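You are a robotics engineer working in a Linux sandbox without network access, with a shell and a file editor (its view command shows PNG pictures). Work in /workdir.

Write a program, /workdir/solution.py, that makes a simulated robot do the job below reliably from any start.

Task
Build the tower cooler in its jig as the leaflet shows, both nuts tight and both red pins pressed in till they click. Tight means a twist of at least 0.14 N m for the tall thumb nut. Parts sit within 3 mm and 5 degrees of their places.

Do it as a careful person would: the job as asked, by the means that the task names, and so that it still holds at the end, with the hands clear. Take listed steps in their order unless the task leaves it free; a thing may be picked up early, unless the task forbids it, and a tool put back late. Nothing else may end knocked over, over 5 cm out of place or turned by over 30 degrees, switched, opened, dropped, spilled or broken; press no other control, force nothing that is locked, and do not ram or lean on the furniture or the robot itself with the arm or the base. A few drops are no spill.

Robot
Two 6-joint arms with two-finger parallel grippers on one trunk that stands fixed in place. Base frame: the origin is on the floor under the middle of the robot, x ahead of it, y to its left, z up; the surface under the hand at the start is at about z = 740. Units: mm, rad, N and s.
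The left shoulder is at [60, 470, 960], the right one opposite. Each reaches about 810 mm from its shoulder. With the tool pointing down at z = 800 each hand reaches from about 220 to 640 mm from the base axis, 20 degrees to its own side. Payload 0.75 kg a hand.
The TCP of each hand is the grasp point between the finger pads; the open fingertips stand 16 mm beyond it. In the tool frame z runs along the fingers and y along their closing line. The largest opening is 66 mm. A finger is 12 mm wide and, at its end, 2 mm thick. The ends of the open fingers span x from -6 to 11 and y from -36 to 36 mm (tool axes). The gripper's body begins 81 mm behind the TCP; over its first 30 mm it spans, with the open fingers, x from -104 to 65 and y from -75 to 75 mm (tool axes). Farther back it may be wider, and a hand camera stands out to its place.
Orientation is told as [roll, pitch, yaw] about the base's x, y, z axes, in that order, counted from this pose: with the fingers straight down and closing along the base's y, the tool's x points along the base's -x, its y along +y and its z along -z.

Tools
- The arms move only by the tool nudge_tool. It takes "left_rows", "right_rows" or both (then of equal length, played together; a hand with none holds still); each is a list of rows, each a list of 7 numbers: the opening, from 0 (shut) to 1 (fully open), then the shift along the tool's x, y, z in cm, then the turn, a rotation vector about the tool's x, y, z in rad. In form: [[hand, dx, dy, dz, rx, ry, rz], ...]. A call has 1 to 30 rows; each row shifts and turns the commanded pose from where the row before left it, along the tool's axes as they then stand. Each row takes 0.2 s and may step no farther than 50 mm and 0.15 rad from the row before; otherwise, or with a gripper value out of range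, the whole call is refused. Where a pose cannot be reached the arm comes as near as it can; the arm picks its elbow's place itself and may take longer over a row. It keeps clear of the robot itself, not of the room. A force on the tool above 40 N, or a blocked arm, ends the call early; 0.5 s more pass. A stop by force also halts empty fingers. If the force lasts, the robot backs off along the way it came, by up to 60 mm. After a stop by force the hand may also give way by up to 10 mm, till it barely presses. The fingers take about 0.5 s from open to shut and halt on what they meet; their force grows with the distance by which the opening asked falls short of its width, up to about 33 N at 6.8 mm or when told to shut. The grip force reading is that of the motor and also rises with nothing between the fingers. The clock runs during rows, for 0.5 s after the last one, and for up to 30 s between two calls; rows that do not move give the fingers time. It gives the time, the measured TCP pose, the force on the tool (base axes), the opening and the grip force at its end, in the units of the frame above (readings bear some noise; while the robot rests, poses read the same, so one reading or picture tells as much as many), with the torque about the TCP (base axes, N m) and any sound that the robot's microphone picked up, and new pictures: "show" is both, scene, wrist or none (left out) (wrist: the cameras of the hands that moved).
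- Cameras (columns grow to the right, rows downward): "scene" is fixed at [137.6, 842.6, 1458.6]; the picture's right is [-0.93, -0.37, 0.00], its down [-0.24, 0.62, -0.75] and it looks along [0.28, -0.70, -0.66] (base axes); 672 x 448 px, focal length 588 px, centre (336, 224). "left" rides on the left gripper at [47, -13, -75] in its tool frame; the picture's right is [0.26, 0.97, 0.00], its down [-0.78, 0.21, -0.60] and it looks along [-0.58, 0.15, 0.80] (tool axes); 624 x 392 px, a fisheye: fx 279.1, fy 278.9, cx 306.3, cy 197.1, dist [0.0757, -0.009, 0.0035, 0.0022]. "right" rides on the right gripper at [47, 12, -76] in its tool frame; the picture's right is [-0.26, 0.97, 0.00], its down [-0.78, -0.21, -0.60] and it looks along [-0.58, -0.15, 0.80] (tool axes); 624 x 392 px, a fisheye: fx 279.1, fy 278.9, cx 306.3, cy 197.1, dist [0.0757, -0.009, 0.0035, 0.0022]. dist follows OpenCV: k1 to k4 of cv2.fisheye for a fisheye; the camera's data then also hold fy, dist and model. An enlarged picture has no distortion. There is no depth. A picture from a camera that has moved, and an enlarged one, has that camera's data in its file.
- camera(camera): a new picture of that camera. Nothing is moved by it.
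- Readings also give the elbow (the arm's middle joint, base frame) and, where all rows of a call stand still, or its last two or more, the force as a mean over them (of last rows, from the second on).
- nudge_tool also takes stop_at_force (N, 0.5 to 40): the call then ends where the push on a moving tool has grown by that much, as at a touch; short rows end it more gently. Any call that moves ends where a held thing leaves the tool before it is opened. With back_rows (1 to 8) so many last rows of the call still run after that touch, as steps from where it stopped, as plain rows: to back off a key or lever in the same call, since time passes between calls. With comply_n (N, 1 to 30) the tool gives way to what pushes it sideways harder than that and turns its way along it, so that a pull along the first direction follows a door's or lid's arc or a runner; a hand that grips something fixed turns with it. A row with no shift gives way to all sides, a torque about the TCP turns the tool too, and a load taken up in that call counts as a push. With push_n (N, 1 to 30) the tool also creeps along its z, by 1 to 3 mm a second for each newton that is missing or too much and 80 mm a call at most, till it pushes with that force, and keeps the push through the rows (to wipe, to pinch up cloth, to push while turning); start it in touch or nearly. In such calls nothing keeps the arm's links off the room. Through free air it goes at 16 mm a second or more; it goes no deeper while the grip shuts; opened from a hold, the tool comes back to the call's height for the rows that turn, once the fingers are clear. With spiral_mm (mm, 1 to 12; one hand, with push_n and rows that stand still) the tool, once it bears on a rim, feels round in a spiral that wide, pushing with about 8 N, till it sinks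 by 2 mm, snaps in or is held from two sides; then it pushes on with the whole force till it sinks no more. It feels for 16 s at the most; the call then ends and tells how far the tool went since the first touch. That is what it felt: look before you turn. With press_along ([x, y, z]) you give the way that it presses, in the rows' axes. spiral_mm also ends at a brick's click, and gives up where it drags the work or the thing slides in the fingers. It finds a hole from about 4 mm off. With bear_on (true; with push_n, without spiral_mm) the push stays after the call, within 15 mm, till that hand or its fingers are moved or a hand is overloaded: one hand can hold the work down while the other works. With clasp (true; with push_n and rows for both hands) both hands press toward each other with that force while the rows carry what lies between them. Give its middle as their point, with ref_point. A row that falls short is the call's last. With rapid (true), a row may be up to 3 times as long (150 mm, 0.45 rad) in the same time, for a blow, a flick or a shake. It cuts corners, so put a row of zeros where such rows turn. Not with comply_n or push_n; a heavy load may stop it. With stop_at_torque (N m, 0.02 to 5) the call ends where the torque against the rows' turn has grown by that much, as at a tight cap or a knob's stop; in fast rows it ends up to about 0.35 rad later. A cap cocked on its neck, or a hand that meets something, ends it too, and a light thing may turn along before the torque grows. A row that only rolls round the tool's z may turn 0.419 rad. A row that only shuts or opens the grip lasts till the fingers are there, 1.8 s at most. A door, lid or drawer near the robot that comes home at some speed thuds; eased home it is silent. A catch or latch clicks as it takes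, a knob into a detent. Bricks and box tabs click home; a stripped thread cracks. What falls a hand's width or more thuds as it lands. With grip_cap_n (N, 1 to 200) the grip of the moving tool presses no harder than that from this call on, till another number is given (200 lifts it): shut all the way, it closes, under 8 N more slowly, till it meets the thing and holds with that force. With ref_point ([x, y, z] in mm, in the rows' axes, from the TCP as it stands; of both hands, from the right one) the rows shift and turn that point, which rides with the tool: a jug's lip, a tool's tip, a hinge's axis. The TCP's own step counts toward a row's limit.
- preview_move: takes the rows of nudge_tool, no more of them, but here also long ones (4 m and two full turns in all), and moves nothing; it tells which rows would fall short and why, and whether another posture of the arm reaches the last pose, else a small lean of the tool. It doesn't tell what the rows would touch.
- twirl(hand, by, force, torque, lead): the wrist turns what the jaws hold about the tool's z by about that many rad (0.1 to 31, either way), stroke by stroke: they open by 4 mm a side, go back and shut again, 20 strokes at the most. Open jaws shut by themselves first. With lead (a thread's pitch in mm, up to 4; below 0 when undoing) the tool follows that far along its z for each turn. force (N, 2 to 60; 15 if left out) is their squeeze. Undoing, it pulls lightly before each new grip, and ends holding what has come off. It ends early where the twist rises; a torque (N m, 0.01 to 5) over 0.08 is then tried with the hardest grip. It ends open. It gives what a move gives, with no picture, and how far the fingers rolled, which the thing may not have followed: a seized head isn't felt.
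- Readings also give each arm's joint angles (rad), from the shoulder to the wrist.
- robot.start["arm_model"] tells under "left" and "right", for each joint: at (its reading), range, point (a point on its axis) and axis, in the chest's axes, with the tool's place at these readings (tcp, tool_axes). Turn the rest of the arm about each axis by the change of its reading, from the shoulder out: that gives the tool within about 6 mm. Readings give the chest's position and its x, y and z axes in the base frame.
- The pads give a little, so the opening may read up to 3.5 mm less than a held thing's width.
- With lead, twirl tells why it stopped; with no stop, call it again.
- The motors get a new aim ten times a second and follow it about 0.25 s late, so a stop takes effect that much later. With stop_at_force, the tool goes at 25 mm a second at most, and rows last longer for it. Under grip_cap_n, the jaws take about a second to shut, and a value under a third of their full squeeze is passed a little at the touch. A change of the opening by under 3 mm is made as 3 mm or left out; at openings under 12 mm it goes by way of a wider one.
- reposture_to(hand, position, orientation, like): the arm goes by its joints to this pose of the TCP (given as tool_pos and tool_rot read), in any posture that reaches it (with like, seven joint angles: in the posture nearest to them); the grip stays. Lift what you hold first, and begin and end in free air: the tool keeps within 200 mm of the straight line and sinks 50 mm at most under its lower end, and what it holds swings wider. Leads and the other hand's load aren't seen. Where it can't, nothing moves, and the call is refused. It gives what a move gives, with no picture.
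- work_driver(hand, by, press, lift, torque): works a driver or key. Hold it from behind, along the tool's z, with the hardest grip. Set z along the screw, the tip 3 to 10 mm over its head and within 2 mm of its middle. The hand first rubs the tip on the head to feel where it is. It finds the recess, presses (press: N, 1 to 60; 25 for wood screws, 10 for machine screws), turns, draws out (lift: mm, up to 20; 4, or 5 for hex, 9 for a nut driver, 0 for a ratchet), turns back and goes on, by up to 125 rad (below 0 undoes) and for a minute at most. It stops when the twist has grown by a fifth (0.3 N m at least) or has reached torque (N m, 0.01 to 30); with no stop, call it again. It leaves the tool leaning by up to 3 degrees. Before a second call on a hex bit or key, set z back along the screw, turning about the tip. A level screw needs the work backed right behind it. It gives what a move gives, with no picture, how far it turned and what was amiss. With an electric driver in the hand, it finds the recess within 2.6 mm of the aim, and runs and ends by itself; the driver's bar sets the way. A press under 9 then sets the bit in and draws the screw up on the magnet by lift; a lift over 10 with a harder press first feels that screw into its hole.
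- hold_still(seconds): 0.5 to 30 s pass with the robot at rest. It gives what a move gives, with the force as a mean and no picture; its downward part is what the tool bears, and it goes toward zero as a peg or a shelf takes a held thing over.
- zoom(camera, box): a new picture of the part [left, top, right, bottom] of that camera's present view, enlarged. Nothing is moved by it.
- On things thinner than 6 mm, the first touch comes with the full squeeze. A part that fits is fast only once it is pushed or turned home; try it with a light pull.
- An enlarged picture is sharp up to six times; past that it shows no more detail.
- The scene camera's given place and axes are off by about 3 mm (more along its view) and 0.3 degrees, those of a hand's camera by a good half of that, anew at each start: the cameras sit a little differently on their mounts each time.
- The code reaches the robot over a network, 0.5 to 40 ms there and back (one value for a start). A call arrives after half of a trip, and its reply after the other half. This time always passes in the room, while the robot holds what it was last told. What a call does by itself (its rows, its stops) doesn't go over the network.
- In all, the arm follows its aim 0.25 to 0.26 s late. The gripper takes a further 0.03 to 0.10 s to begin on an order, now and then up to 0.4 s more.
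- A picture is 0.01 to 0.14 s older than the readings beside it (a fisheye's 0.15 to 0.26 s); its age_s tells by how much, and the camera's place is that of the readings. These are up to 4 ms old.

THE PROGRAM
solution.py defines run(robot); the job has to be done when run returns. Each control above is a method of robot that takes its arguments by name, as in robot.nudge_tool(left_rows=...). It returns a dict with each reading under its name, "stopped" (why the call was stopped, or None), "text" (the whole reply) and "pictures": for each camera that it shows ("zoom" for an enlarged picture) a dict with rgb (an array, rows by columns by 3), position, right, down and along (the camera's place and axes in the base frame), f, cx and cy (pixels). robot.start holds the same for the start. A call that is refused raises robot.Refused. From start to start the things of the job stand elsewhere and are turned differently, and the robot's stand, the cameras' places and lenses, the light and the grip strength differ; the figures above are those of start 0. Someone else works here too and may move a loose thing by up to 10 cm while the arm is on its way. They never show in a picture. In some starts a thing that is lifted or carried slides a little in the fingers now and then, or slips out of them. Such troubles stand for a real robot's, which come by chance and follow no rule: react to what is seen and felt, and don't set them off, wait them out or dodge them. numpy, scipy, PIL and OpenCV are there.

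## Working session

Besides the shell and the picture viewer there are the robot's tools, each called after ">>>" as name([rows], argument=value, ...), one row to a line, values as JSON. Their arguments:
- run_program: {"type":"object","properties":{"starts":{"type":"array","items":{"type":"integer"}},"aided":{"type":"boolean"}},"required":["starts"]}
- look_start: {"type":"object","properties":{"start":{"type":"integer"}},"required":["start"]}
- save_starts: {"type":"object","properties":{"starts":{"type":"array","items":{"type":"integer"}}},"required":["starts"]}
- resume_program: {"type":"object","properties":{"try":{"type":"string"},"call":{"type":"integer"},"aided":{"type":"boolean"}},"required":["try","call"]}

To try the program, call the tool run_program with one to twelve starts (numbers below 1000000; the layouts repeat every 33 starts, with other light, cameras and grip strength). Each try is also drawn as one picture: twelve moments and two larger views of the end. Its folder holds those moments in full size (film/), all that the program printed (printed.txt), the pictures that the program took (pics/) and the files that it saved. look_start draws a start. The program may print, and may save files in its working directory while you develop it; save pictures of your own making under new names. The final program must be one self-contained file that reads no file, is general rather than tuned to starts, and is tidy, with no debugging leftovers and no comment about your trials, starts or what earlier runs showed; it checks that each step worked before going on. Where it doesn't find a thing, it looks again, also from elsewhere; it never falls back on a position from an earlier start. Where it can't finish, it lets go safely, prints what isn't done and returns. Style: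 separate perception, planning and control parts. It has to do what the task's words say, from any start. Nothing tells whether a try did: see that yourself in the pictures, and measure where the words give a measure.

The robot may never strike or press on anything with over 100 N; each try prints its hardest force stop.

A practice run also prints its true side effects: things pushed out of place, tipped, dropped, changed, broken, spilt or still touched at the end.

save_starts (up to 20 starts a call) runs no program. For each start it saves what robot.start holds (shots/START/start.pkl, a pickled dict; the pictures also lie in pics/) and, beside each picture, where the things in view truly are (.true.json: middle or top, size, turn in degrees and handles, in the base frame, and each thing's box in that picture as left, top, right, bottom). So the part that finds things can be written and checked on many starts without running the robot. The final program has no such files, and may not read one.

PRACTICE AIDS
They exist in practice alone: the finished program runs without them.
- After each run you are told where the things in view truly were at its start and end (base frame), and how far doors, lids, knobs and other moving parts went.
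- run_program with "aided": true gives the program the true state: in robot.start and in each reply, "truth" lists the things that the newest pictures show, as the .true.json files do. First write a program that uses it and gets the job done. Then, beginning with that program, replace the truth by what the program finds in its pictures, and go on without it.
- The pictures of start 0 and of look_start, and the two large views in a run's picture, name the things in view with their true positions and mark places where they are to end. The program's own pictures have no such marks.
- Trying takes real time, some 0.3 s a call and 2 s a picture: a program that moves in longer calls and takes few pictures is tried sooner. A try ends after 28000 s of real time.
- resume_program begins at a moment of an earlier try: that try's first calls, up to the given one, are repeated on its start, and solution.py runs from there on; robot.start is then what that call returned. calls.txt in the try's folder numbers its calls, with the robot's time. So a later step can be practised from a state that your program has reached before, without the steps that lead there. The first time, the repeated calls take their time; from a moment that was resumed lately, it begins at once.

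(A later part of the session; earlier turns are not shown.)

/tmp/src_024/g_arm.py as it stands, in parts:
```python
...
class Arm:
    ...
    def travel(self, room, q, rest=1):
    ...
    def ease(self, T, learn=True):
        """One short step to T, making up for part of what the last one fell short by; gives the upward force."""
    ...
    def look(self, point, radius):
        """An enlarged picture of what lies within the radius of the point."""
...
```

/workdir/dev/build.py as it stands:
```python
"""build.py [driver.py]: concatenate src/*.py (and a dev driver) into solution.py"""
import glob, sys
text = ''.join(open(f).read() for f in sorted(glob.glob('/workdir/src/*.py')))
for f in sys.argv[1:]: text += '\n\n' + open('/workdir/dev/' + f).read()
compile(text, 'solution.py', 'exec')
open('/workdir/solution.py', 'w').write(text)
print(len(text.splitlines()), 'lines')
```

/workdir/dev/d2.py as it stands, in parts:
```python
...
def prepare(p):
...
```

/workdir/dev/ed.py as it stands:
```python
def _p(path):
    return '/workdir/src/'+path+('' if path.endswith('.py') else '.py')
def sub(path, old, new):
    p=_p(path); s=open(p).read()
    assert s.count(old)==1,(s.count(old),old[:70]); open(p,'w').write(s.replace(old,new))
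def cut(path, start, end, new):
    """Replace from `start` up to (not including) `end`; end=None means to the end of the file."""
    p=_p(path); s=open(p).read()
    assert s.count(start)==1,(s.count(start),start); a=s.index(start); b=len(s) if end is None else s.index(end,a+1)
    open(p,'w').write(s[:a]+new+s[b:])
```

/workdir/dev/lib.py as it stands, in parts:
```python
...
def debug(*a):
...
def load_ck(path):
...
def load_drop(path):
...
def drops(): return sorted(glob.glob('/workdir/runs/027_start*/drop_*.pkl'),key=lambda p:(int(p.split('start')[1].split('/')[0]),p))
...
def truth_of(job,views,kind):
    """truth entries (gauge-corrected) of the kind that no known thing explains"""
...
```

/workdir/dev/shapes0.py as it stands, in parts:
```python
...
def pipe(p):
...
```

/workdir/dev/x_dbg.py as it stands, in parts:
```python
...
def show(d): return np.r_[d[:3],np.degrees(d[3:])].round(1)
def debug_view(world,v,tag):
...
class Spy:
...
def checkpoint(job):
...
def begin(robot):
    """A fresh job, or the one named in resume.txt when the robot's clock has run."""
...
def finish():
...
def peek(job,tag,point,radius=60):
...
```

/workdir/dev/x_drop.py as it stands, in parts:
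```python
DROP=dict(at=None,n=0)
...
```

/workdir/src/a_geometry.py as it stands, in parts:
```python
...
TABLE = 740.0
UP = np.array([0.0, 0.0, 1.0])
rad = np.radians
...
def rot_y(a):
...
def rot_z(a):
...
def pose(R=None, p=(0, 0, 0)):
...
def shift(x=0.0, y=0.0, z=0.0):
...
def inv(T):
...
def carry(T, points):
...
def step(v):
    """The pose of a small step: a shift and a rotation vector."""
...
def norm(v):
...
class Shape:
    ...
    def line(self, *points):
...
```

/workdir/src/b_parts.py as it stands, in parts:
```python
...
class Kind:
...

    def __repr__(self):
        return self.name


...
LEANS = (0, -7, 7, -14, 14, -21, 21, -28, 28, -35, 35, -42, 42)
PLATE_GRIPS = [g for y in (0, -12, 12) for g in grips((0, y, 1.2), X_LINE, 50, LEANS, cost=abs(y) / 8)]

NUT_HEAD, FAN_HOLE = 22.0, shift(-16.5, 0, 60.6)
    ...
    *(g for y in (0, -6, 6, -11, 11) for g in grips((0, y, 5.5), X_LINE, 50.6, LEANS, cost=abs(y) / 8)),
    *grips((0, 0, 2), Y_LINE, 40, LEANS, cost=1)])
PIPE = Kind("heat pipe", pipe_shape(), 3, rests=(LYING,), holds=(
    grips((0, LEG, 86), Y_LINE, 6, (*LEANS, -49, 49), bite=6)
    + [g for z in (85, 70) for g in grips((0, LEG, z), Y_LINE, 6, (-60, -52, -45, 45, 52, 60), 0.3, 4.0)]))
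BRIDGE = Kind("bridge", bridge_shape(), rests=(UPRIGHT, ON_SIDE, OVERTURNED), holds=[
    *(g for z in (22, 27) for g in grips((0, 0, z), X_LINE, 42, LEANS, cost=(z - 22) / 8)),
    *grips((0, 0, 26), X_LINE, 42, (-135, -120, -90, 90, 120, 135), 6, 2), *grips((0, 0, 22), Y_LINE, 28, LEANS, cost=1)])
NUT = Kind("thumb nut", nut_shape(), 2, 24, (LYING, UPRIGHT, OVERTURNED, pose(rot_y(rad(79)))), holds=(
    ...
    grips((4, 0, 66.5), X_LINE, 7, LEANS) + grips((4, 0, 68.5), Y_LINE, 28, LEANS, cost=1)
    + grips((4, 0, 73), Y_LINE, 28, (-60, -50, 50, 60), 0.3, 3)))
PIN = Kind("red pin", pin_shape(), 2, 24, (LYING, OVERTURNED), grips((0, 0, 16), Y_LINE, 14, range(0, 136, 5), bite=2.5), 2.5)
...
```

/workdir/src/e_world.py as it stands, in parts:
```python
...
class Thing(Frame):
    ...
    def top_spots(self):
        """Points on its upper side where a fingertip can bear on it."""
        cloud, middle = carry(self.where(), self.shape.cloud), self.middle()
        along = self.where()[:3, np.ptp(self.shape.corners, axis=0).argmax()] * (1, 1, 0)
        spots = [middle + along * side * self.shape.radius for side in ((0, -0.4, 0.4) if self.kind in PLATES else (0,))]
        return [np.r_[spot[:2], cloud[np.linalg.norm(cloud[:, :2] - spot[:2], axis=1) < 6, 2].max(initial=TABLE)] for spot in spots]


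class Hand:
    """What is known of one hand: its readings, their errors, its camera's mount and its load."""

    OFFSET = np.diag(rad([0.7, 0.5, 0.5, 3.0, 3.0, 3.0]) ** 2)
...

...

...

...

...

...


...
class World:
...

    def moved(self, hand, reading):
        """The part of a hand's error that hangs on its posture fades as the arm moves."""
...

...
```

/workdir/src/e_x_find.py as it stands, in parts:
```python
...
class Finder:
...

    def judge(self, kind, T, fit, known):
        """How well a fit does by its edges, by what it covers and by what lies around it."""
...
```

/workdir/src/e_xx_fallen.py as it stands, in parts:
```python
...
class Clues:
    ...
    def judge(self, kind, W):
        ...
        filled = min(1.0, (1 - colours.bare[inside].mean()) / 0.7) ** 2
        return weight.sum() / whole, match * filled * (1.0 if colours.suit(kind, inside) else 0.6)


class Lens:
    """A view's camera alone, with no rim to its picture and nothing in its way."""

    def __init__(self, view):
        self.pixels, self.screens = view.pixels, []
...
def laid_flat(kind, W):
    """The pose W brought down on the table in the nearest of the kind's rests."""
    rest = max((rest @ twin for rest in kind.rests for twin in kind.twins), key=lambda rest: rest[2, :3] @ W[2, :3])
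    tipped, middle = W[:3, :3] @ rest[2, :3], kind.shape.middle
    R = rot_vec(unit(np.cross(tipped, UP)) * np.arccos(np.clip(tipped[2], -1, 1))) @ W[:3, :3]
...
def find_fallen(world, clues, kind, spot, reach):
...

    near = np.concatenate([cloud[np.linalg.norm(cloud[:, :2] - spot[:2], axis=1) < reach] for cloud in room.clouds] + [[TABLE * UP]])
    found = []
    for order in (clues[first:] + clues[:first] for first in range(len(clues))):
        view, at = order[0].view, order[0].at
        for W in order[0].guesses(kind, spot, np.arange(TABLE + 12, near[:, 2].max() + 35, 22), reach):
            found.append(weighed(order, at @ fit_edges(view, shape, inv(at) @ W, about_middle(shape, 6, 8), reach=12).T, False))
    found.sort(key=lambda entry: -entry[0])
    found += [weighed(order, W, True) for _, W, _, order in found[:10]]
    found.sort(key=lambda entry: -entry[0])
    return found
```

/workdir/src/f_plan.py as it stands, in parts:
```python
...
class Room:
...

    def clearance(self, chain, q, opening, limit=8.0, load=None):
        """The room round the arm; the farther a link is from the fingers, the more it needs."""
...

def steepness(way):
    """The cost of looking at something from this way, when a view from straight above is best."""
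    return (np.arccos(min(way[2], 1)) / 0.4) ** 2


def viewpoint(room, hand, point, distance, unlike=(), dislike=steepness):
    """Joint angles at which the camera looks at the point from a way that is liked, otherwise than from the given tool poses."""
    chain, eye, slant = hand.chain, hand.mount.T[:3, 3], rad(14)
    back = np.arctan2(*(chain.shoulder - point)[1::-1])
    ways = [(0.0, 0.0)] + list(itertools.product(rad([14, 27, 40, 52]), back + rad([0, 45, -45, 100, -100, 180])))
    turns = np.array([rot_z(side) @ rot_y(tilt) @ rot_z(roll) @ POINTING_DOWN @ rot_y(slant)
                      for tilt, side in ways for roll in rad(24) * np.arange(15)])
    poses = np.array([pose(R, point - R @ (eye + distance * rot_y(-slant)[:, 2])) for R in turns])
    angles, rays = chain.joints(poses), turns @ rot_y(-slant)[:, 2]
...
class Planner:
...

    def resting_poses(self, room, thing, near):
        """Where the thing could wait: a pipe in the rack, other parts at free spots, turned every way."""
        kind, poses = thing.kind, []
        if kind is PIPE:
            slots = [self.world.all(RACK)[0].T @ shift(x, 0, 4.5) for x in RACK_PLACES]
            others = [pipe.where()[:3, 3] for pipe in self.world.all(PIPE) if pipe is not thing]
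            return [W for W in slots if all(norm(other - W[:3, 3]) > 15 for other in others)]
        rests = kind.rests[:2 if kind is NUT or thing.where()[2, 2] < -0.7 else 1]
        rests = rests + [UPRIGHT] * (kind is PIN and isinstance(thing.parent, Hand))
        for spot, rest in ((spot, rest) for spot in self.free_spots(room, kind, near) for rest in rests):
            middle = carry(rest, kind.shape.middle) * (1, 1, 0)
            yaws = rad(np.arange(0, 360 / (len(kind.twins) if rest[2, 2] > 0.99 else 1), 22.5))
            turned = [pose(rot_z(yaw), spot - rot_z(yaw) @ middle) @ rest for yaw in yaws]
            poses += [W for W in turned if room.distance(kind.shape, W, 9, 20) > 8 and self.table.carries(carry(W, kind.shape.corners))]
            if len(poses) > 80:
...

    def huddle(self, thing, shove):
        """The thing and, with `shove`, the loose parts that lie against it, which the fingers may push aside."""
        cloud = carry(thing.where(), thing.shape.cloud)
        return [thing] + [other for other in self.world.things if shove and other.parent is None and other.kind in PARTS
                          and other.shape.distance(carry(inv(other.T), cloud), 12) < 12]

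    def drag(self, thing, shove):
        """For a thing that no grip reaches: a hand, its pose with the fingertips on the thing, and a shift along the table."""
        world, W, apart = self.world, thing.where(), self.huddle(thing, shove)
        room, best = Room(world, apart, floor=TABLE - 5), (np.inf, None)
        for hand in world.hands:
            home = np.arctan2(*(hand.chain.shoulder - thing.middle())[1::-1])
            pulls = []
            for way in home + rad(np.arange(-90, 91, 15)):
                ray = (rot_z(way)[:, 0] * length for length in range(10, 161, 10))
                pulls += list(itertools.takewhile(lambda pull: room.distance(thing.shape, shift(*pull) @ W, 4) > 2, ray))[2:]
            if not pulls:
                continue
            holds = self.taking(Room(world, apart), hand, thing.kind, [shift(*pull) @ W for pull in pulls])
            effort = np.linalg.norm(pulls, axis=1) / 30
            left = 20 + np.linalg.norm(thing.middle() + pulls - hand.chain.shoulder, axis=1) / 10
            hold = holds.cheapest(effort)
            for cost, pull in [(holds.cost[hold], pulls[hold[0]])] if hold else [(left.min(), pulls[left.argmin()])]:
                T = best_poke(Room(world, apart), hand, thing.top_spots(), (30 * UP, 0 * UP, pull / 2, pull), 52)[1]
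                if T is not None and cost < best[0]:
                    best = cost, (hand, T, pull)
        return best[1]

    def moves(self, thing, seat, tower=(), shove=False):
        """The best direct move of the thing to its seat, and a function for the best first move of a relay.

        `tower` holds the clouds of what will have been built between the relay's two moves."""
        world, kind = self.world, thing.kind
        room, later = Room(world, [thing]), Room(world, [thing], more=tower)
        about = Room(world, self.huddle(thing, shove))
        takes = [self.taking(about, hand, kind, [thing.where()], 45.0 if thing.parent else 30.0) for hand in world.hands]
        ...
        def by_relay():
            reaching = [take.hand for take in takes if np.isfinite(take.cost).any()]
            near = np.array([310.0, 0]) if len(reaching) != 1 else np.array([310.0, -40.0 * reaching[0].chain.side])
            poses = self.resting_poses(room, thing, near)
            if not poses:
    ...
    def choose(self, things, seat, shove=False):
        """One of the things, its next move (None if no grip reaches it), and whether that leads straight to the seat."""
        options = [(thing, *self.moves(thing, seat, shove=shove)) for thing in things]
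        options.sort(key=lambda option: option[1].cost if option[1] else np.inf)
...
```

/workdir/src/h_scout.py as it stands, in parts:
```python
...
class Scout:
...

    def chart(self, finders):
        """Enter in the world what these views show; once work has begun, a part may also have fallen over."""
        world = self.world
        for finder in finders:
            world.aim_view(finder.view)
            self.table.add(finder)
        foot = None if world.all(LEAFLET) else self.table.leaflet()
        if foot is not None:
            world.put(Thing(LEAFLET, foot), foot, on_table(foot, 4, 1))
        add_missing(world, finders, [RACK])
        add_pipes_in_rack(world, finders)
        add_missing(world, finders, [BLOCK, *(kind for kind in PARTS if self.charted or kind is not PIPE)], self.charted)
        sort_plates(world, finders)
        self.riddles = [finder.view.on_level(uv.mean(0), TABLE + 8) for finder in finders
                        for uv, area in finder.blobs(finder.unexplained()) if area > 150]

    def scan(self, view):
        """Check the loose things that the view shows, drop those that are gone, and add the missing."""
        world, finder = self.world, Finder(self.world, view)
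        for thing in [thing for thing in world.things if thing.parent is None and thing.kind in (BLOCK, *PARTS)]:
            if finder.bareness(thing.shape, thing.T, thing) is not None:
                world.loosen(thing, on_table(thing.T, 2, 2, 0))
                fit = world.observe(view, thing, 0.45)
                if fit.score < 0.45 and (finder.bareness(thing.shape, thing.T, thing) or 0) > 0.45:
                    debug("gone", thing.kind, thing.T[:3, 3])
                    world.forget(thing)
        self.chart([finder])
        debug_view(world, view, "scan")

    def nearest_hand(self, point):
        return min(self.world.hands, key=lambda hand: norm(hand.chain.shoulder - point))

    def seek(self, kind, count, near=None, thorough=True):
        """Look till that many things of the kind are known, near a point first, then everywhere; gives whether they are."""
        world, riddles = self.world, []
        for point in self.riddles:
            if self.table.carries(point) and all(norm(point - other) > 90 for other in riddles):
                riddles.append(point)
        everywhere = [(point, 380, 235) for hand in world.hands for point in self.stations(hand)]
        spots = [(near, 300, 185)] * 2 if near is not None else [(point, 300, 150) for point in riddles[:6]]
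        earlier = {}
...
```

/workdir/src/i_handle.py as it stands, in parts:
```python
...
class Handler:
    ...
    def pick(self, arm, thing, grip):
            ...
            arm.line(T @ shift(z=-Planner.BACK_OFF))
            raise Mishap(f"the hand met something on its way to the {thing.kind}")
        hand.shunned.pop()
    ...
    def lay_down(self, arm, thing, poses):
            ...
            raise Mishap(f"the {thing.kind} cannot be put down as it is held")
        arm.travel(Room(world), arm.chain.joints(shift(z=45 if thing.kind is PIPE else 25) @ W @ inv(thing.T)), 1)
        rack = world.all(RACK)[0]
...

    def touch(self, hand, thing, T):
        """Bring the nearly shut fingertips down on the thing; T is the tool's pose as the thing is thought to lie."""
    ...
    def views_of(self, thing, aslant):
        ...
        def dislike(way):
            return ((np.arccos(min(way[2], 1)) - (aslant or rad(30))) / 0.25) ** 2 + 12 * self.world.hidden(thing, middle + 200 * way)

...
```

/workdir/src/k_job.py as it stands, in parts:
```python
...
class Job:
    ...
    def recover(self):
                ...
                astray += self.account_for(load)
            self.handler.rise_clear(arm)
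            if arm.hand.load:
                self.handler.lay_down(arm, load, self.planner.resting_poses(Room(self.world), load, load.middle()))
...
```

```bash
cd /workdir/dev; cat > /tmp/e.py <<'E'
from ed import *
sub('e_xx_fallen','''        return weight.sum() / whole, match * filled * (1.0 if colours.suit(kind, inside) else 0.6)
''','''        return weight.sum() / whole, match * filled * (1.0 if colours.suit(kind, inside) else 0.6)

    def novelty(self, kind, W):
        """How much of what the part would cover at W has no other explanation."""
        inside = silhouette(self.view, kind.shape, inv(self.at) @ W) > 0
        return self.finder.unexplained(kind)[inside].sum() / max(inside.sum(), 1)
''')
sub('e_xx_fallen','''    found.sort(key=lambda entry: -entry[0])
    return found
''','''    merit, W, doubt, _ = max(found, key=lambda entry: entry[0], default=(0.0, pose(), None, None))
    return merit * (1 + 0.8 * np.mean([clue.novelty(kind, W) for clue in clues])), W, doubt
''')
sub('e_world','''    def moved(self, hand, reading):''','''    def missing(self, kinds=PARTS):
        return [kind for kind in kinds if len(self.all(kind)) < kind.count]

    def moved(self, hand, reading):''')
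sub('e_x_find','''    def judge(self, kind, T, fit, known):''','''    def riddles(self, kind):
        """Where on the table something shows that may be of this kind, and how large it is."""
        return [(self.view.on_level(uv.mean(0), TABLE + 8), area) for uv, area in self.blobs(self.unexplained(kind))
                if (self.colours.suit(kind, tuple(uv.T[::-1])) if kind is PIN else area > 150)]

    def judge(self, kind, T, fit, known):''')
sub('f_plan','''def steepness(way):
    """The cost of looking at something from this way, when a view from straight above is best."""
    return (np.arccos(min(way[2], 1)) / 0.4) ** 2
''','''def steepness(way):
    """The cost of looking at something from this way, when a view from straight above is best."""
    return (np.arccos(min(way[2], 1)) / 0.4) ** 2


def slant(way, best=rad(25)):
    """The same, when a view from aside is best."""
    return ((np.arccos(min(way[2], 1)) - best) / 0.25) ** 2
''')
sub('f_plan','''    chain, eye, slant = hand.chain, hand.mount.T[:3, 3], rad(14)''','''    chain, eye, squint = hand.chain, hand.mount.T[:3, 3], rad(14)''')
s=open('/workdir/src/f_plan.py').read().replace('rot_y(slant)','rot_y(squint)').replace('rot_y(-slant)','rot_y(-squint)'); open('/workdir/src/f_plan.py','w').write(s)
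sub('i_handle','''((np.arccos(min(way[2], 1)) - (aslant or rad(30))) / 0.25) ** 2 + 12''','''slant(way, aslant or rad(30)) + 12''')
cut('h_scout','    def chart(self, finders):',None,'''    def chart(self, finders):
        """Enter in the world what these views show. Once work has begun, that holds only for parts
        that cannot lean on others; the rest is left to a closer look."""
        world = self.world
        for finder in finders:
            world.aim_view(finder.view)
            self.table.add(finder)
        foot = None if world.all(LEAFLET) else self.table.leaflet()
        if foot is not None:
            world.put(Thing(LEAFLET, foot), foot, on_table(foot, 4, 1))
        add_missing(world, finders, [RACK])
        add_pipes_in_rack(world, finders)
        add_missing(world, finders, [BLOCK, *(kind for kind in PARTS if (kind.round if self.charted else kind is not PIPE))], self.charted)
        sort_plates(world, finders)
        kinds = world.missing(PARTS if self.charted else FIXTURES + PARTS)
        self.riddles = [(point, area) for finder in finders for kind in kinds for point, area in finder.riddles(kind) if self.table.carries(point)]

    def check(self, view):
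        """Measure anew the loose things that the view shows, and drop those that are gone."""
        world, finder = self.world, Finder(self.world, view)
        for thing in [thing for thing in world.things if thing.parent is None and thing.kind is not LEAFLET]:
            if finder.bareness(thing.shape, thing.T, thing) is not None:
                loose = thing.kind not in (JIG, RACK)
                world.loosen(thing, loose * on_table(thing.T, 2, 2, 0))
                fit = world.observe(view, thing, 0.45)
                if loose and fit.score < 0.45 and (finder.bareness(thing.shape, thing.T, thing) or 0) > 0.45:
                    debug("gone", thing.kind, thing.T[:3, 3])
                    world.forget(thing)
        return finder

    def nearest_hand(self, point):
        return min(self.world.hands, key=lambda hand: norm(hand.chain.shoulder - point))

    def examine(self, spot):
        """Look at a spot closely from two sides, and enter the missing parts that lie there, whichever way."""
        world, hand, earlier, finders = self.world, self.nearest_hand(spot), [], []
        size, height = max(kind.shape.radius for kind in world.missing()), Room(world).top(spot, 50) - TABLE
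        spot = np.r_[spot[:2], TABLE + 8 + height / 2]
        for _ in range(2):
            view = self.visit(hand, spot, 175 + 1.4 * size + height / 2, 40 + 1.5 * size + height / 4, earlier, slant)
            if view:
                earlier.append(hand.where())
                finders.append(self.check(view))
        for _ in range(3 if finders else 0):
            clues = [Clues(world, finder.view) for finder in finders]
            kinds = {kind.shape.radius: kind for kind in world.missing()}.values()
            found = [(*find_fallen(world, clues, kind, spot, 25 + 0.6 * kind.shape.radius), kind) for kind in kinds]
            debug("examined", spot, [(kind, round(merit, 2), carry(W, kind.shape.middle), W[2, :3]) for merit, W, _, kind in found])
            merit, W, doubt, kind = max(found, key=lambda entry: entry[0], default=(0.0,) * 4)
            if merit < 0.5:
                break
            self.enter(world.put(Thing(kind, W), W, doubt), finders)
        for finder in finders: debug_view(world, finder.view, "examine")

    def enter(self, thing, finders):
        """Measure a part that has just been found, and drop the loose parts next to it that it has knocked aside."""
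        world = self.world
        for finder in finders:
            world.observe(finder.view, thing, 0.3)
        for other in neighbours(world, thing, 15):
            fits = [world.match(finder.view, other) for finder in finders]
            if max((fit.score for fit in fits if fit.samples > 60), default=1) < 0.42:
                debug("knocked aside", other.kind, other.middle(), [round(fit.score, 2) for fit in fits])
                world.forget(other)
        sort_plates(world, finders)

    def seek(self, kind, count, near=None, thorough=True):
        """Look till that many things of the kind are known, near a point first, then everywhere; gives whether they are."""
        world, earlier, examined = self.world, {}, []

        def fresh(spots, apart):
            for spot in spots:
                if len(world.all(kind)) < count and all(norm((spot - other)[:2]) > apart for other in examined):
                    examined.append(spot)
                    yield spot

        everywhere = [(point, 380, 235) for hand in world.hands for point in self.stations(hand)]
        looks = [(near, 300, 185)] * 2 if near is not None else [(point, 300, 150) for point in fresh((p for p, _ in self.riddles), 90)][:6]
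        examined.clear()
        for point, distance, radius in looks + (everywhere * 2 if thorough else everywhere[1::4]):
            if len(world.all(kind)) >= count:
                break
            hand, before = self.nearest_hand(point), earlier.setdefault(tuple(point), [])
            view = self.visit(hand, point, distance, radius, before or [hand.where()])
            if view:
                before.append(hand.where())
                self.chart([self.check(view)])
                debug_view(world, view, "scan")
            if view and self.charted:
                spots = [spot for spot, area in sorted(self.riddles, key=lambda riddle: norm(riddle[0] - point) - 3 * riddle[1] ** 0.5)][:4]
                hides = [thing.middle() for thing in world.all(JIG) + world.all(RACK) if norm(thing.middle() - point) < 200]
                for spot in fresh(spots + ([point] + hides if len(before) == 2 else []), 25):
                    self.examine(spot)
        return len(world.all(kind)) >= count

    def find_again(self, thing):
        """Drop what is known of the thing, and look for it from its last place on."""
        if thing in self.world.things:
            self.world.forget(thing)
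        self.seek(thing.kind, len(self.world.all(thing.kind)) + 1, thing.middle() * (1, 1, 0) + TABLE * UP)
''')
sub('f_plan','''    def clearance(self, chain, q''','''    def top(self, spot, reach):
        """The height of the highest thing near the spot."""
        return max((cloud[np.linalg.norm(cloud[:, :2] - spot[:2], axis=1) < reach, 2].max(initial=TABLE) for cloud in self.clouds), default=TABLE)

    def clearance(self, chain, q''')
sub('e_xx_fallen','''    near = np.concatenate([cloud[np.linalg.norm(cloud[:, :2] - spot[:2], axis=1) < reach] for cloud in room.clouds] + [[TABLE * UP]])
''','')
sub('e_xx_fallen','''near[:, 2].max() + 35''','''room.top(spot, reach) + 35''')
cut('f_plan','    def huddle(self, thing, shove):','    def drag(self','''    def huddle(self, thing, shove):
        """The thing and, with `shove`, the loose parts that lie against it, which the fingers may push aside."""
        return [thing] + (neighbours(self.world, thing, 12) if shove else [])

''')
sub('f_plan','''def steepness(way):''','''def neighbours(world, thing, within):
    """The loose parts that come so near the thing."""
    cloud = carry(thing.where(), thing.shape.cloud)
    return [other for other in world.things if other is not thing and other.parent is None and other.kind in PARTS
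            and other.shape.distance(carry(inv(other.T), cloud), within) < within]


def is_covered(world, thing):
    """Whether a loose part lies on the thing."""
    room = Room(world, [other for other in world.things if other not in neighbours(world, thing, 4)], floor=0)
    return any(room.distance(thing.shape, shift(z=rise) @ thing.where(), 1) < -1.5 for rise in (5, 10, 16))


def steepness(way):''')
sub('f_plan','''        options = [(thing, *self.moves(thing, seat, shove=shove)) for thing in things]''','''        things = [thing for thing in things if not is_covered(self.world, thing)] or things
        options = [(thing, *self.moves(thing, seat, shove=shove)) for thing in things]''')
sub('k_job','''            self.handler.rise_clear(arm)
            if arm.hand.load:''','''            self.handler.rise_clear(arm, max(20, int(TABLE + 110 - arm.hand.where()[2, 3])))
            if arm.hand.load:''')
sub('i_handle','''            raise Mishap(f"the hand met something on its way to the {thing.kind}")''','''            raise Mishap(f"the hand met something on its way to the {thing.kind}") if thing.parent else Misplaced(thing)''')
sub('b_parts','''PLATE_GRIPS = [g for y in (0, -12, 12) for g in grips((0, y, 1.2), X_LINE, 50, LEANS, cost=abs(y) / 8)]''',
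'''PLATE_GRIPS = [g for y in (0, -12, 12) for g in grips((0, y, 1.2), X_LINE, 50, LEANS, cost=abs(y) / 8)]
PLATE_GRIPS += [g for y, z in ((0, 4.2), (-14, 4.2), (14, 4.2), (-26, 2), (26, 2)) for g in grips((0, y, z), X_LINE, 50, LEANS[::2] + LEANS[1::2], cost=5 + abs(y) / 8)]''')
E
PYTHONPATH=. python3 /tmp/e.py; sed -i 's/LEANS\[::2\] + LEANS\[1::2\]/LEANS/' ../src/b_parts.py; sed -n 1,236p ../src/a_geometry.py | grep -n "def \|class " ; sed -n '/def distance/,/^$/p' ../src/a_geometry.py; cat t14.py t15.py
```

```text
20:def rot_x(a):
25:def rot_y(a):
30:def rot_z(a):
35:def rot_vec(v):
39:def vec_of(R):
43:def pose(R=None, p=(0, 0, 0)):
54:def shift(x=0.0, y=0.0, z=0.0):
58:def inv(T):
62:def carry(T, points):
66:def step(v):
71:def gap(A, B):
77:def turn_about(point, turn_deg):
82:def skew(v):
86:def adjoint(T):
92:def norm(v):
96:def unit(v):
100:def across(axis):
106:def spread(shift_mm, turn_deg):
111:def patch(a, b, c, pitch):
118:class Shape:
123:    def __init__(self):
126:    def hull(self, points):
130:    def line(self, *points):
134:    def prism(self, outline, axis, lo, hi, open_below=False, drawn=True):
143:    def box(self, x, y, z, **how):
148:    def ring(self, centre, radius, axis=(0, 0, 1.0), sides=16):
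154:    def rod(self, a, b, radius, end_radius=None):
164:    def add(self, other, T):
171:    def done(self, pitch=3.5):
190:    def outline(self, eye):
205:    def hides(self, eye, points, margin=-0.2):
225:    def distance(self, points, limit):
    def distance(self, points, limit):
        """About the least distance of the points from the solids, up to the limit."""
        points = points[((points > self.lows.min(0) - limit) & (points < self.highs.max(0) + limit)).all(1)]
        near = ((points > self.lows[:, None] - limit) & (points < self.highs[:, None] + limit)).all(2)
        solid, point = np.nonzero(near)
        if not len(point):
            return limit
        planes = self.planes[solid]
        heights = np.einsum("ijk,ik->ij", planes[..., :3], points[point]) + planes[..., 3]
        boxed = np.maximum(self.lows[solid] - points[point], points[point] - self.highs[solid])
        outside = np.where(boxed.max(1) > 0, np.linalg.norm(np.maximum(boxed, 0), axis=1), -np.inf)
        return min(limit, float(np.maximum(heights.max(1), outside).min()))
exec(open('/workdir/dev/lib.py').read())
for s,ck in ((18,0),(16,0)):
    job=load_ck(f'/workdir/runs/025_start{s}/ck_{ck:02d}.pkl'); w=job.world; seat=job.to_do[0]
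    thing,move,direct=job.planner.choose(job.loose(seat.kind),seat)
    print(s,move.cost,direct,move.grip.T[:3,3],move.grip.width,move.grip.cost)
    room=Room(w,[thing]); hand=move.hand
    for d,wd in ((np.zeros(6),50.6),(np.zeros(6),51.7),(np.array([.4,0,-.3,0,0,0]),51.7),(np.array([-.4,0,.3,0,0,0]),51.7)):
        G=move.grip.T@step(d)
        h=job.planner.seating(room,hand,seat,job.tower.jig.T@seat.T,[Grip(G,wd,0)]); c0=h.cost.copy(); h.cheapest()
        k=c0[0,0].argmin(); T=h.tools[0,0,k]
        print(c0.ravel(),h.cost.ravel(),[[round(room.clearance(hand.chain,hand.chain.joints(U),o,5),1) for o in (wd+6,wd-2)] for U in h.stations(T)],[hand.chain.span(U).round() for U in h.stations(T)])
exec(open('/workdir/dev/lib.py').read())
for s,ck in ((2,8),(5,8),(16,8),(17,19)):
  job=load_ck(f'/workdir/runs/024_start{s}/ck_{ck:02d}.pkl'); w=job.world
  for seat in [s for s in job.done if s.travel][-2:]:
    thing=job.tower.parts[seat]; m=thing.middle()
    for hand in w.hands:
        t0=time.process_time()
        q=viewpoint(Room(w),hand,m,200,[hand.where()],lambda way:((np.arccos(min(way[2], 1)) - rad(48)) / 0.25) ** 2 + 12 * w.hidden(thing, m + 200 * way))
        if q is None: print(s,None); continue
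        eye=(hand.chain.pose(q)@hand.mount.T)[:3,3]
        print(s,thing.kind,hand.name,np.degrees(np.arccos(unit(eye-m)[2])).round(),w.hidden(thing,eye).round(2),round(time.process_time()-t0,2))
```

```bash
cd /workdir/dev; cat > /tmp/e.py <<'E'
from ed import *
sub('f_plan','''    room = Room(world, [other for other in world.things if other not in neighbours(world, thing, 4)], floor=0)
''','''    room = Room(world, set(world.things) - set(neighbours(world, thing, 4)), floor=0)
''')
E
PYTHONPATH=. python3 /tmp/e.py; ls ../runs/026_start*/ck_19.pkl; cat > t16.py <<'E'
"""t16.py step[,step] n : planner on parts put down at random in each rest"""
import sys
exec(open('/workdir/dev/lib.py').read())
steps=[int(a) for a in sys.argv[1].split(',')]; n=int(sys.argv[2]); rests=[int(a) for a in sys.argv[3].split(',')] if len(sys.argv)>3 else None
for stp in steps:
  kind=leaflet_steps()[stp].kind
  for ri,rest in enumerate(kind.rests):
    if rests and ri not in rests: continue
    out=[]; t0=time.process_time()
    for i in range(n):
        rng=np.random.default_rng(100*stp+i); s=(3,5,6,10,11,18)[i%6]
        job=load_ck(f'/workdir/runs/026_start{s}/ck_{stp:02d}.pkl'); w=job.world; seat=job.to_do[0]
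        for h in w.hands: h.shunned=[]
        things=job.loose(kind); thing=things[rng.integers(len(things))]; room=Room(w,[thing]); m=thing.middle()
        for _ in range(500):
            R=rot_z(rng.uniform(0,7)); spot=np.r_[m[:2]+rng.normal(0,45 if kind is not PIPE else 80,2),TABLE]
            W=pose(R,spot-R@(carry(rest,kind.shape.middle)*(1,1,0)))@rest
            if room.distance(kind.shape,W,3,20)>0.5 and job.scout.table.carries(carry(W,kind.shape.middle)[None]): break
        w.put(thing,W,on_table(W,1,1)); log=''; p0=thing.middle()
        for k in range(5):
            _,move,direct=job.planner.choose([thing],seat)
            if move is None:
                plan=job.planner.drag(thing,False) or job.planner.drag(thing,True)
                if plan is None: log+='X'; break
                log+='g'; W=shift(*plan[2])@thing.T; w.put(thing,W,on_table(W,1,1)); continue
            if direct: log+='D'; break
            log+='r'; W=move.target
            rack=w.all(RACK)[0]
            w.put(thing,*((inv(rack.T)@W,PIPE_IN_SLOT,rack) if kind is PIPE and W[2,2]>.9 else (W,on_table(W,1,1))))
        out.append(log+('' if log.endswith('D') else '(%d:%d,%d)'%(s,*p0[:2])))
    print(kind,ri,' '.join(out),'%.0fs'%(time.process_time()-t0),flush=True)
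E
(timeout 570 python3 t16.py 0,1,4 6 > /tmp/a.txt 2>&1 &) ; timeout 570 python3 t16.py 15,9,5,17 6 > /tmp/b.txt 2>&1; cat /tmp/a.txt /tmp/b.txt
```

```text
../runs/026_start10/ck_19.pkl
../runs/026_start11/ck_19.pkl
../runs/026_start18/ck_19.pkl
../runs/026_start3/ck_19.pkl
../runs/026_start5/ck_19.pkl
../runs/026_start6/ck_19.pkl
base 0 rD D D D D rD 2s
base 1 X(3:263,-260) rD rD grD X(11:297,-227) gX(18:283,-139) 36s
heat pipe 0 X(3:574,-12) D X(6:420,-223) D X(11:622,-329) D 2s
bridge 0 D D D D D gD 1s
bridge 1 D ggggg(5:314,-284) D D D ggggg(18:614,-21) 7s
bridge 2 rD rD rD rD rD ggrD 6s
fan 0 D D D rD D rD 0s
fan 1 grD ggD D D D D 3s
fan 2 rD rD rD ggggr(10:655,-228) grD ggrD 4s
fan 3 X(3:230,1) gggrD rD gggrD rD grD 6s
fan 4 gD D gD D ggD gggD 5s
aluminium pack 0 D D D D D D 0s
thumb nut 0 rD D D D rD grD 8s
thumb nut 1 D D D D D D 0s
thumb nut 2 grD rD rD rD rD grD 28s
thumb nut 3 D D D D D grD 5s
red pin 0 D D D rD rD D 14s
red pin 1 rD rD rD grD grD rD 18s
```

```bash
cd /workdir/dev; cat > /tmp/e.py <<'E'
from ed import *
sub('b_parts','''    *grips((0, 0, 2), Y_LINE, 40, LEANS, cost=1)])''','''    *grips((0, 0, 2), Y_LINE, 40, LEANS, cost=1),
    *(g for side in (1, -1) for g in grips((0, -14 * side, 11), X_LINE, 50.6, side * SIDE_LEANS, 2, 3))])''')
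sub('b_parts','''0.3, 4.0)]))
BRIDGE''','''0.3, 4.0)]
    + [g for z in (35, 80) for side in (1, -1) for g in grips((0, LEG, z), Y_LINE, 6, side * SIDE_LEANS[1:], 1.2, 4.0)]
    + [g for side in (1, -1) for g in grips((0, 0, 3), Z_LINE, 6, LEANS[::2], 1.2, 4.0, side * X_LINE)]))
BRIDGE''')
sub('b_parts','''*grips((0, 0, 26), X_LINE, 42, (-135, -120, -90, 90, 120, 135), 6, 2), *grips''','''*(g for side in (1, -1) for g in grips((0, 0, 28.5), X_LINE, 42, side * np.r_[SIDE_LEANS, 135], 6, 2)), *grips''')
sub('b_parts','''(-60, -50, 50, 60), 0.3, 3)))''','''(-60, -50, 50, 60), 0.3, 3) + grips((4, 0, 75), Y_LINE, 28, (73, 85), 3, 3)
    + [g for side in (1, -1) for g in grips((4, -6 * side, 74), X_LINE, 7, side * SIDE_LEANS[:2], 3, 3)]
    + [g for side in (1, -1) for g in grips((0, -24 * side, 30), X_LINE, 15, side * SIDE_LEANS[2:], 4, 3)]
    + grips((-18, 0, 62.1), Z_LINE, 3.2, LEANS[:9], 3, 4, X_LINE) + grips((0, 0, 30), Y_LINE, 60, (*-SIDE_LEANS, *SIDE_LEANS[:3]), 3, 6)))''')
sub('b_parts','''PLATE_GRIPS = [g''','''SIDE_LEANS = np.array([50, 62, 76, 90, 105, 120])
PLATE_GRIPS = [g''')
sub('b_parts','''    def __repr__(self):''','''    def nearest_rest(self, W):
        """The way to rest on a table that is nearest to the pose W."""
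        return max((rest @ twin for rest in self.rests for twin in self.twins), key=lambda rest: rest[2, :3] @ W[2, :3])

    def __repr__(self):''')
sub('e_xx_fallen','''    rest = max((rest @ twin for rest in kind.rests for twin in kind.twins), key=lambda rest: rest[2, :3] @ W[2, :3])
''','''    rest = kind.nearest_rest(W)
''')
cut('f_plan','''    def resting_poses(self''','''        for spot, rest in''','''    def resting_poses(self, room, thing, near):
        """Where the thing could wait: a pipe in the rack, and any part at free spots, turned every way."""
        kind, poses, upward = thing.kind, [], thing.where()[2, 2]
        if kind is PIPE:
            slots = [self.world.all(RACK)[0].T @ shift(x, 0, 4.5) for x in RACK_PLACES]
            others = [pipe.where()[:3, 3] for pipe in self.world.all(PIPE) if pipe is not thing]
            poses = [W for W in slots if all(norm(other - W[:3, 3]) > 15 for other in others)]
            if upward > 0.7:
                return poses
        rests = kind.rests[:2 if kind is NUT or upward < -0.7 else 1]
        rests = rests + [UPRIGHT] * (kind is PIN and isinstance(thing.parent, Hand))
        if all(abs(rest[2, 2] - upward) > 0.6 for rest in rests):
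            rests.append(kind.nearest_rest(thing.where()))
''')
cut('f_plan','''    def drag(self, thing, shove):''','''    def moves(self''','''    def drag(self, thing, shove):
        """For a thing that no grip reaches: a hand, its pose with the fingertips on the thing, and a shift along the table."""
        world, W, apart, middle = self.world, thing.where(), self.huddle(thing, shove), thing.middle()
        room, best = Room(world, apart, floor=TABLE - 15), (np.inf, None)
        need = min(2.0, room.distance(thing.shape, W, 4) - 1)

        def free(pull):
            return room.distance(thing.shape, shift(*pull) @ W, 4) > need and self.table.carries(np.array([middle + 1.2 * pull]))

        rays = [[rot_z(way)[:, 0] * length for length in range(10, 161, 10)] for way in rad(np.arange(0, 360, 15))]
        pulls = np.array([pull for ray in rays for pull in list(itertools.takewhile(free, ray))[1:]])
        for hand in world.hands if len(pulls) else ():
            holds = self.taking(Room(world, apart), hand, thing.kind, [shift(*pull) @ W for pull in pulls])
            hold = holds.cheapest(np.linalg.norm(pulls, axis=1) / 30)
            left = np.linalg.norm((middle + np.r_[pulls, [0 * UP]])[:, :2] - self.meeting_place(hand), axis=1)
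            options = [(holds.cost[hold], pulls[hold[0]])] if hold else []
            options += [(20 + left.min() / 10, pulls[left.argmin()])] if left.min() < left[-1] - 15 else []
            for cost, pull in options:
                T = best_poke(Room(world, apart), hand, thing.top_spots(), (30 * UP, 0 * UP, pull / 2, pull), 52)[1] if cost < best[0] else None
                if T is not None:
                    best = cost, (hand, T, pull)
        return best[1]

    @staticmethod
    def meeting_place(hand=None):
        """A point that both hands reach well, or this one a little better."""
        return np.array([310.0, -40.0 * hand.chain.side if hand else 0.0])

''')
sub('f_plan','''            near = np.array([310.0, 0]) if len(reaching) != 1 else np.array([310.0, -40.0 * reaching[0].chain.side])
            poses = self.resting_poses(room, thing, near)''','''            poses = self.resting_poses(room, thing, self.meeting_place(reaching[0] if len(reaching) == 1 else None))''')
cut('i_handle','''        arm.travel(Room(world), arm.chain.joints(shift(z=45 if''','''    def touch(self''','''        rack, racked = world.all(RACK)[0], thing.kind is PIPE and W[2, 2] > 0.7
        arm.travel(Room(world), arm.chain.joints(shift(z=45 if racked else 25) @ W @ inv(thing.T)), 1)
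        slot = inv(rack.T) @ W
        if racked:
            world.observe(arm.look(rack.middle(), 90), rack)
            W = rack.T @ slot
        T = W @ inv(thing.T)
        free = [arm.ease(shift(z=height) @ T) for height in ((40, 35, 28, 21, 14) if racked else (15,))][0]
        for height in (7, 1, -3, -6):
            if arm.ease(shift(z=height) @ T, height > 0) > free + 2:
                break
        W = shift(*(thing.where() - W)[:2, 3]) @ W
        self.release(arm)
        world.put(thing, *((slot, 4 * PIPE_IN_SLOT, rack) if racked else (W, on_table(W, 2, 3))))
        arm.line(shift(z=30) @ hand.where(), 80, rest=1)

''')
E
PYTHONPATH=. python3 /tmp/e.py; cat > t17.py <<'E'
exec(open('/workdir/dev/lib.py').read())
for kind in (BASE,PIPE,BRIDGE,FAN,COVER,NUT,PIN):
    bad=[]
    for g in kind.grips:
        d=min(s.distance(carry(inv(g.T@U),kind.shape.cloud),3) for s,U in fingers_at(g.width+3)+[(PALM,pose())])
        cl=carry(inv(g.T),kind.shape.cloud); pad=(np.abs(cl[:,0])<6)&(cl[:,2]>4)&(cl[:,2]<16)
        n=[(pad&(np.abs(cl[:,1]-s*g.width/2)<1.5)).sum() for s in (1,-1)]
        if d<0.3 or min(n)<1: bad.append((carry(g.T,(0,0,16)).round().tolist(),g.T[:3,2].round(2).tolist(),g.width,round(d,1),n))
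    print(kind,len(kind.grips),len(bad))
    for b in bad[::2][:12]: print('   ',*b)
E
python3 t17.py; (timeout 500 python3 t16.py 0,1,4 6 > /tmp/a.txt 2>&1 &) ; timeout 500 python3 t16.py 15,9,5,17 6 > /tmp/b.txt 2>&1; cat /tmp/a.txt /tmp/b.txt
```

```text
base 180 0
heat pipe 122 8
    [1.0, 32.0, 35.0] [1.0, 0.0, -0.0] 6 2.0 [np.int64(0), np.int64(3)]
    [-1.0, 32.0, 80.0] [-1.0, 0.0, -0.0] 6 2.0 [np.int64(5), np.int64(0)]
    [1.0, 32.0, 80.0] [1.0, 0.0, -0.0] 6 2.0 [np.int64(0), np.int64(6)]
    [-1.0, 0.0, 3.0] [-1.0, 0.0, 0.0] 6 1.7 [np.int64(0), np.int64(1)]
bridge 106 12
    [0.0, 6.0, 30.0] [0.0, 0.97, 0.26] 42 -3.9 [np.int64(15), np.int64(15)]
    [0.0, 5.0, 32.0] [0.0, 0.87, 0.5] 42 -5.3 [np.int64(16), np.int64(16)]
    [0.0, 4.0, 33.0] [0.0, 0.71, 0.71] 42 -5.8 [np.int64(14), np.int64(14)]
    [0.0, -6.0, 30.0] [0.0, -0.97, 0.26] 42 -2.8 [np.int64(14), np.int64(14)]
    [0.0, -5.0, 32.0] [0.0, -0.87, 0.5] 42 -5.6 [np.int64(14), np.int64(14)]
    [0.0, -4.0, 33.0] [0.0, -0.71, 0.71] 42 -5.8 [np.int64(14), np.int64(14)]
fan 124 0
cover 208 0
thumb nut 82 0
red pin 56 0
base 0 rD D D D D rD 2s
base 1 rrD rD rD rrD rrD rrD 56s
heat pipe 0 X(3:574,-12) D D D rD D 19s
bridge 0 D D D D D grD 1s
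bridge 1 D rD D D D grD 3s
bridge 2 rD rD rD rD rD gggrD 12s
fan 0 D D D rD D rD 0s
fan 1 rD rD D D D D 2s
fan 2 rD rD rD grrD rrD grrD 4s
fan 3 rD rD rD rD rD grD 2s
fan 4 rD D rD D rD grD 1s
aluminium pack 0 D D D D D D 0s
thumb nut 0 rD D D D rD grD 9s
thumb nut 1 D D D D D D 0s
thumb nut 2 grrD rD rD rD rD grD 69s
thumb nut 3 D D D D D grD 8s
red pin 0 D D D rD rD D 12s
red pin 1 rD rD rD grD grD rD 23s
```

```bash
cd /workdir/dev; cat > /tmp/e.py <<'E'
from ed import *
sub('b_parts','''*(g for side in (1, -1) for g in grips((0, 0, 28.5), X_LINE, 42, side * np.r_[SIDE_LEANS, 135], 6, 2)), *grips((0, 0, 22), Y_LINE, 28, LEANS, cost=1)])''',
'''*(g for side in (1, -1) for g in grips((0, 0, 28.5), X_LINE, 42, side * SIDE_LEANS[:4], 4, 2)),
    *grips((0, 0, 22), Y_LINE, 28, LEANS, cost=1), *grips((STUD, 0, 4), X_LINE, 20, range(120, 241, 15), 2, 5)])''')
cut('e_world','''        cloud, middle = carry(self.where(), self.shape.cloud), self.middle()''','''

class Hand''','''        cloud, middle = carry(self.where(), self.shape.cloud), self.middle()
        along = self.where()[:3, np.ptp(self.shape.corners, axis=0).argmax()] * (1, 1, 0)
        spots = [middle + along * side * self.shape.radius for side in ((0, -0.4, 0.4) if self.kind in PLATES else (0,))]
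        if self.kind is PIPE:
            spots = carry(self.where(), [(0, 0, 3), (0, LEG, 45), (0, -LEG, 45)])
        return [np.r_[spot[:2], cloud[np.linalg.norm(cloud[:, :2] - spot[:2], axis=1) < 6, 2].max(initial=TABLE)] for spot in spots]
''')
E
PYTHONPATH=. python3 /tmp/e.py; python3 t17.py | grep -A6 bridge;  (timeout 500 python3 t16.py 1 18 > /tmp/a.txt 2>&1 &) ; timeout 500 python3 t16.py 4 12 1,2 > /tmp/b.txt 2>&1; cat /tmp/a.txt /tmp/b.txt; cat > /tmp/t.py <<'E'
import sys; sys.path.insert(0,'/workdir/dev')
from lib import *
import collections
D=collections.defaultdict(list)
for p in drops():
    job,views,kind,place=load_drop(p)
    T=truth_of(job,views,kind); c=[t for t in T if t['kind']==kind.name and t['miss']>8]; c.sort(key=lambda t:norm(t['p']-place))
    D[kind.name].append((int(c[0]['tilt']),int(norm((c[0]['p']-place)[:2]))) if c else None)
for k,v in D.items(): print(k,v)
E
python3 /tmp/t.py
```

```text
bridge 112 0
fan 124 0
cover 208 0
thumb nut 82 0
red pin 56 0
bridge 1 D rD D D D grD D D rD D D rD 4s
bridge 2 rrD rD rD rD rrD rrD rD rD rD rD rD rD 23s
aluminium pack [(12, 60), (0, 32), (15, 29), (14, 65), (0, 55), (10, 83), (12, 91), (0, 54), (26, 73), (0, 80), (12, 48), (10, 66), (14, 44), (0, 85), (0, 94), (6, 54)]
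copper pack [(0, 87), (175, 108), (7, 42), (0, 75), (53, 35), (0, 84), (0, 77), (6, 38), (0, 97)]
heat pipe [(90, 93), (78, 35), (92, 47), (90, 137), (92, 40), (90, 42), (92, 74), (116, 61), (2, 74)]
bridge [(0, 64), (0, 92), (0, 72), (0, 83), (90, 107), (0, 32), (104, 129), (7, 77), (0, 13), (90, 71)]
fan [(73, 82), (0, 81), (90, 149), (74, 155), (0, 72), (90, 136), (73, 139), (0, 44), (0, 21), (0, 81), (0, 17), (75, 69), (98, 55), (0, 34)]
base [(0, 31), (0, 37), (0, 45), (0, 28), (0, 52), (0, 32), (0, 16), (0, 36), (0, 30)]
cover [(7, 74), (10, 60), (0, 7), (0, 13), (0, 87), (7, 80), (0, 80)]
thumb nut [(78, 179), (79, 66)]
red pin [None, None, None, None, None, None, None, None]
```

```bash
sleep 45; cat /tmp/a.txt; cd /workdir/dev; python3 names.py 2>&1 | tail -5; cat names.py | head -20
```

```text
heat pipe 0 grD D D D rD D D D D X(10:646,-237) rD D rD D D X(10:634,-174) D D 59s
once: ['__getattr__', '__repr__', 'build', 'checkpoint', 'finish', 'peek', 'persistent_id', 'persistent_load', 'reducer_override', 'withdraw']
attr? ['__dict__', 'append', 'min']
"""names.py file: undefined globals, unused globals and attributes that are never defined or never used"""
import ast,sys,builtins,symtable,re,collections
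src=open(sys.argv[1] if len(sys.argv)>1 else '/workdir/solution.py').read(); top=symtable.symtable(src,'s','exec')
defined={s.get_name() for s in top.get_symbols() if s.is_assigned() or s.is_imported() or s.is_namespace()}|set(dir(builtins))
def walk(t):
    for s in t.get_symbols():
        if s.is_global() and s.is_referenced() and s.get_name() not in defined: print('undefined',s.get_name(),'in',t.get_name())
    for c in t.get_children(): walk(c)
walk(top)
words=collections.Counter(re.findall(r'\w+',src)); tree=ast.parse(src)
names={n.name for n in ast.walk(tree) if isinstance(n,(ast.FunctionDef,ast.ClassDef))}|{n.attr for n in ast.walk(tree) if isinstance(n,ast.Attribute) and isinstance(n.ctx,ast.Store)}|{n.id for n in ast.walk(tree) if isinstance(n,ast.Name) and isinstance(n.ctx,ast.Store)}
print('once:',sorted(n for n in names if words[n]==1))
own={'self','arm','hand','world','tower','scout','planner','handler','thing','seat','chain','room','table','view','job','move','grip','kind'}
print('attr?',sorted({n.attr for n in ast.walk(tree) if isinstance(n,ast.Attribute) and n.attr not in names and (getattr(n.value,'id',None) in own or getattr(n.value,'attr',None) in own)}))
```

```bash
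cd /workdir/dev; cat > x_run2.py <<'E'
def run(robot):
    robot=Spy(robot); job,fresh=begin(robot)
    rng=np.random.default_rng(int(abs(robot.start['left_tool_pos'][0]*1000+robot.start['right_tool_pos'][1]*10))+SEED)
    try:
        if fresh: job.prepare()
        while job.to_do and len(job.done)<LAST:
            checkpoint(job)
            DROP['at']=float(rng.choice([105,120,140,160,220])) if rng.random()<CHANCE else None
            job.advance()
            peek(job,'done',job.tower.jig.T[:3,3]+(0,0,70),110)
        checkpoint(job)
    except Exception as e:
        debug(traceback.format_exc()); print(repr(e), 'at step', 19-len(job.to_do))
    DROP['at']=None
    try: job.withdraw()
    except Exception as e: debug(traceback.format_exc()); print(repr(e))
    print(DROP['n'],'forced drops'); finish()
E
echo "SEED,CHANCE,LAST=0,0.4,9" > x_par.py; python3 build.py x_dbg.py x_drop.py x_par.py x_run2.py; python3 names.py; grep CHECKPOINT ../runs/026_start16/log.txt; echo /workdir/runs/026_start16/ck_05.pkl > ../resume.txt
```

```text
3066 lines
undefined self in top
once: ['__getattr__', '__repr__', 'build', 'packed', 'persistent_id', 'persistent_load', 'reducer_override']
attr? ['append', 'min']
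[37 58] CHECKPOINT 0 call 37 cpu 13 wall 102
[68 97] CHECKPOINT 1 call 68 cpu 17 wall 157
[99 125] CHECKPOINT 2 call 99 cpu 18 wall 196
[128 150] CHECKPOINT 3 call 128 cpu 20 wall 235
[159 181] CHECKPOINT 4 call 159 cpu 22 wall 281
[188 214] CHECKPOINT 5 call 188 cpu 26 wall 338
[315 440] CHECKPOINT 6 call 315 cpu 34 wall 694
```

>>> resume_program(try="026_start16", call=188)

```text
start 16: the program ran to its end; ended at 220 s after 1 calls; force stops 0; side effects: none; picture: runs/028_start16/film.png
truly, at the start (base frame, mm): grooved base middle [377.0, -148.0, 755.0], turned -25.0 degrees; u-shaped heat pipe middle [543.0, -200.0, 799.0], turned -90.0 degrees; u-shaped heat pipe middle [581.0, -200.0, 799.0], turned -90.0 degrees; u-shaped heat pipe middle [617.0, -200.0, 799.0], turned -90.0 degrees; clamp bridge middle [406.0, 19.0, 758.0], turned -3.0 degrees; copper fin pack middle [596.0, 316.0, 744.0], turned 86.0 degrees; copper fin pack middle [341.0, 206.0, 744.0], turned -164.0 degrees; aluminium fin pack middle [342.0, 52.0, 744.0], turned 96.0 degrees; aluminium fin pack middle [620.0, 120.0, 744.0], turned 105.0 degrees; aluminium fin pack middle [699.0, 381.0, 744.0], turned 161.0 degrees; aluminium fin pack middle [528.0, 192.0, 744.0], turned -94.0 degrees; aluminium fin pack middle [443.0, 191.0, 744.0], turned 74.0 degrees; top cover middle [407.0, 360.0, 748.0], turned -179.0 degrees; clip-on fan middle [459.0, -280.0, 781.0], turned 115.0 degrees; clip-on fan middle [475.0, -376.0, 781.0], turned -47.0 degrees; tall thumb nut middle [361.0, -511.0, 751.0], turned -17.0 degrees
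truly, at the end (base frame, mm): grooved base middle [510.0, 0.0, 763.0], turned -90.0 degrees; u-shaped heat pipe middle [526.0, 0.0, 811.0], turned -90.0 degrees; u-shaped heat pipe middle [494.0, 0.0, 811.0], turned -90.0 degrees; u-shaped heat pipe middle [510.0, 0.0, 811.0], turned -90.0 degrees; clamp bridge middle [510.0, 1.0, 770.0], turned -90.0 degrees; copper fin pack middle [596.0, 316.0, 744.0], turned 86.0 degrees; copper fin pack middle [341.0, 206.0, 744.0], turned -164.0 degrees; aluminium fin pack middle [342.0, 52.0, 744.0], turned 96.0 degrees; aluminium fin pack middle [620.0, 120.0, 744.0], turned 105.0 degrees; aluminium fin pack middle [699.0, 381.0, 744.0], turned 161.0 degrees; aluminium fin pack middle [528.0, 192.0, 744.0], turned -94.0 degrees; aluminium fin pack middle [443.0, 191.0, 744.0], turned 74.0 degrees; top cover middle [407.0, 360.0, 748.0], turned -179.0 degrees; clip-on fan middle [459.0, -280.0, 781.0], turned 115.0 degrees; clip-on fan middle [475.0, -376.0, 781.0], turned -47.0 degrees; tall thumb nut middle [361.0, -511.0, 751.0], turned -17.0 degrees
ValueError('too many values to unpack (expected 2)') at step 5
0 forced drops
```

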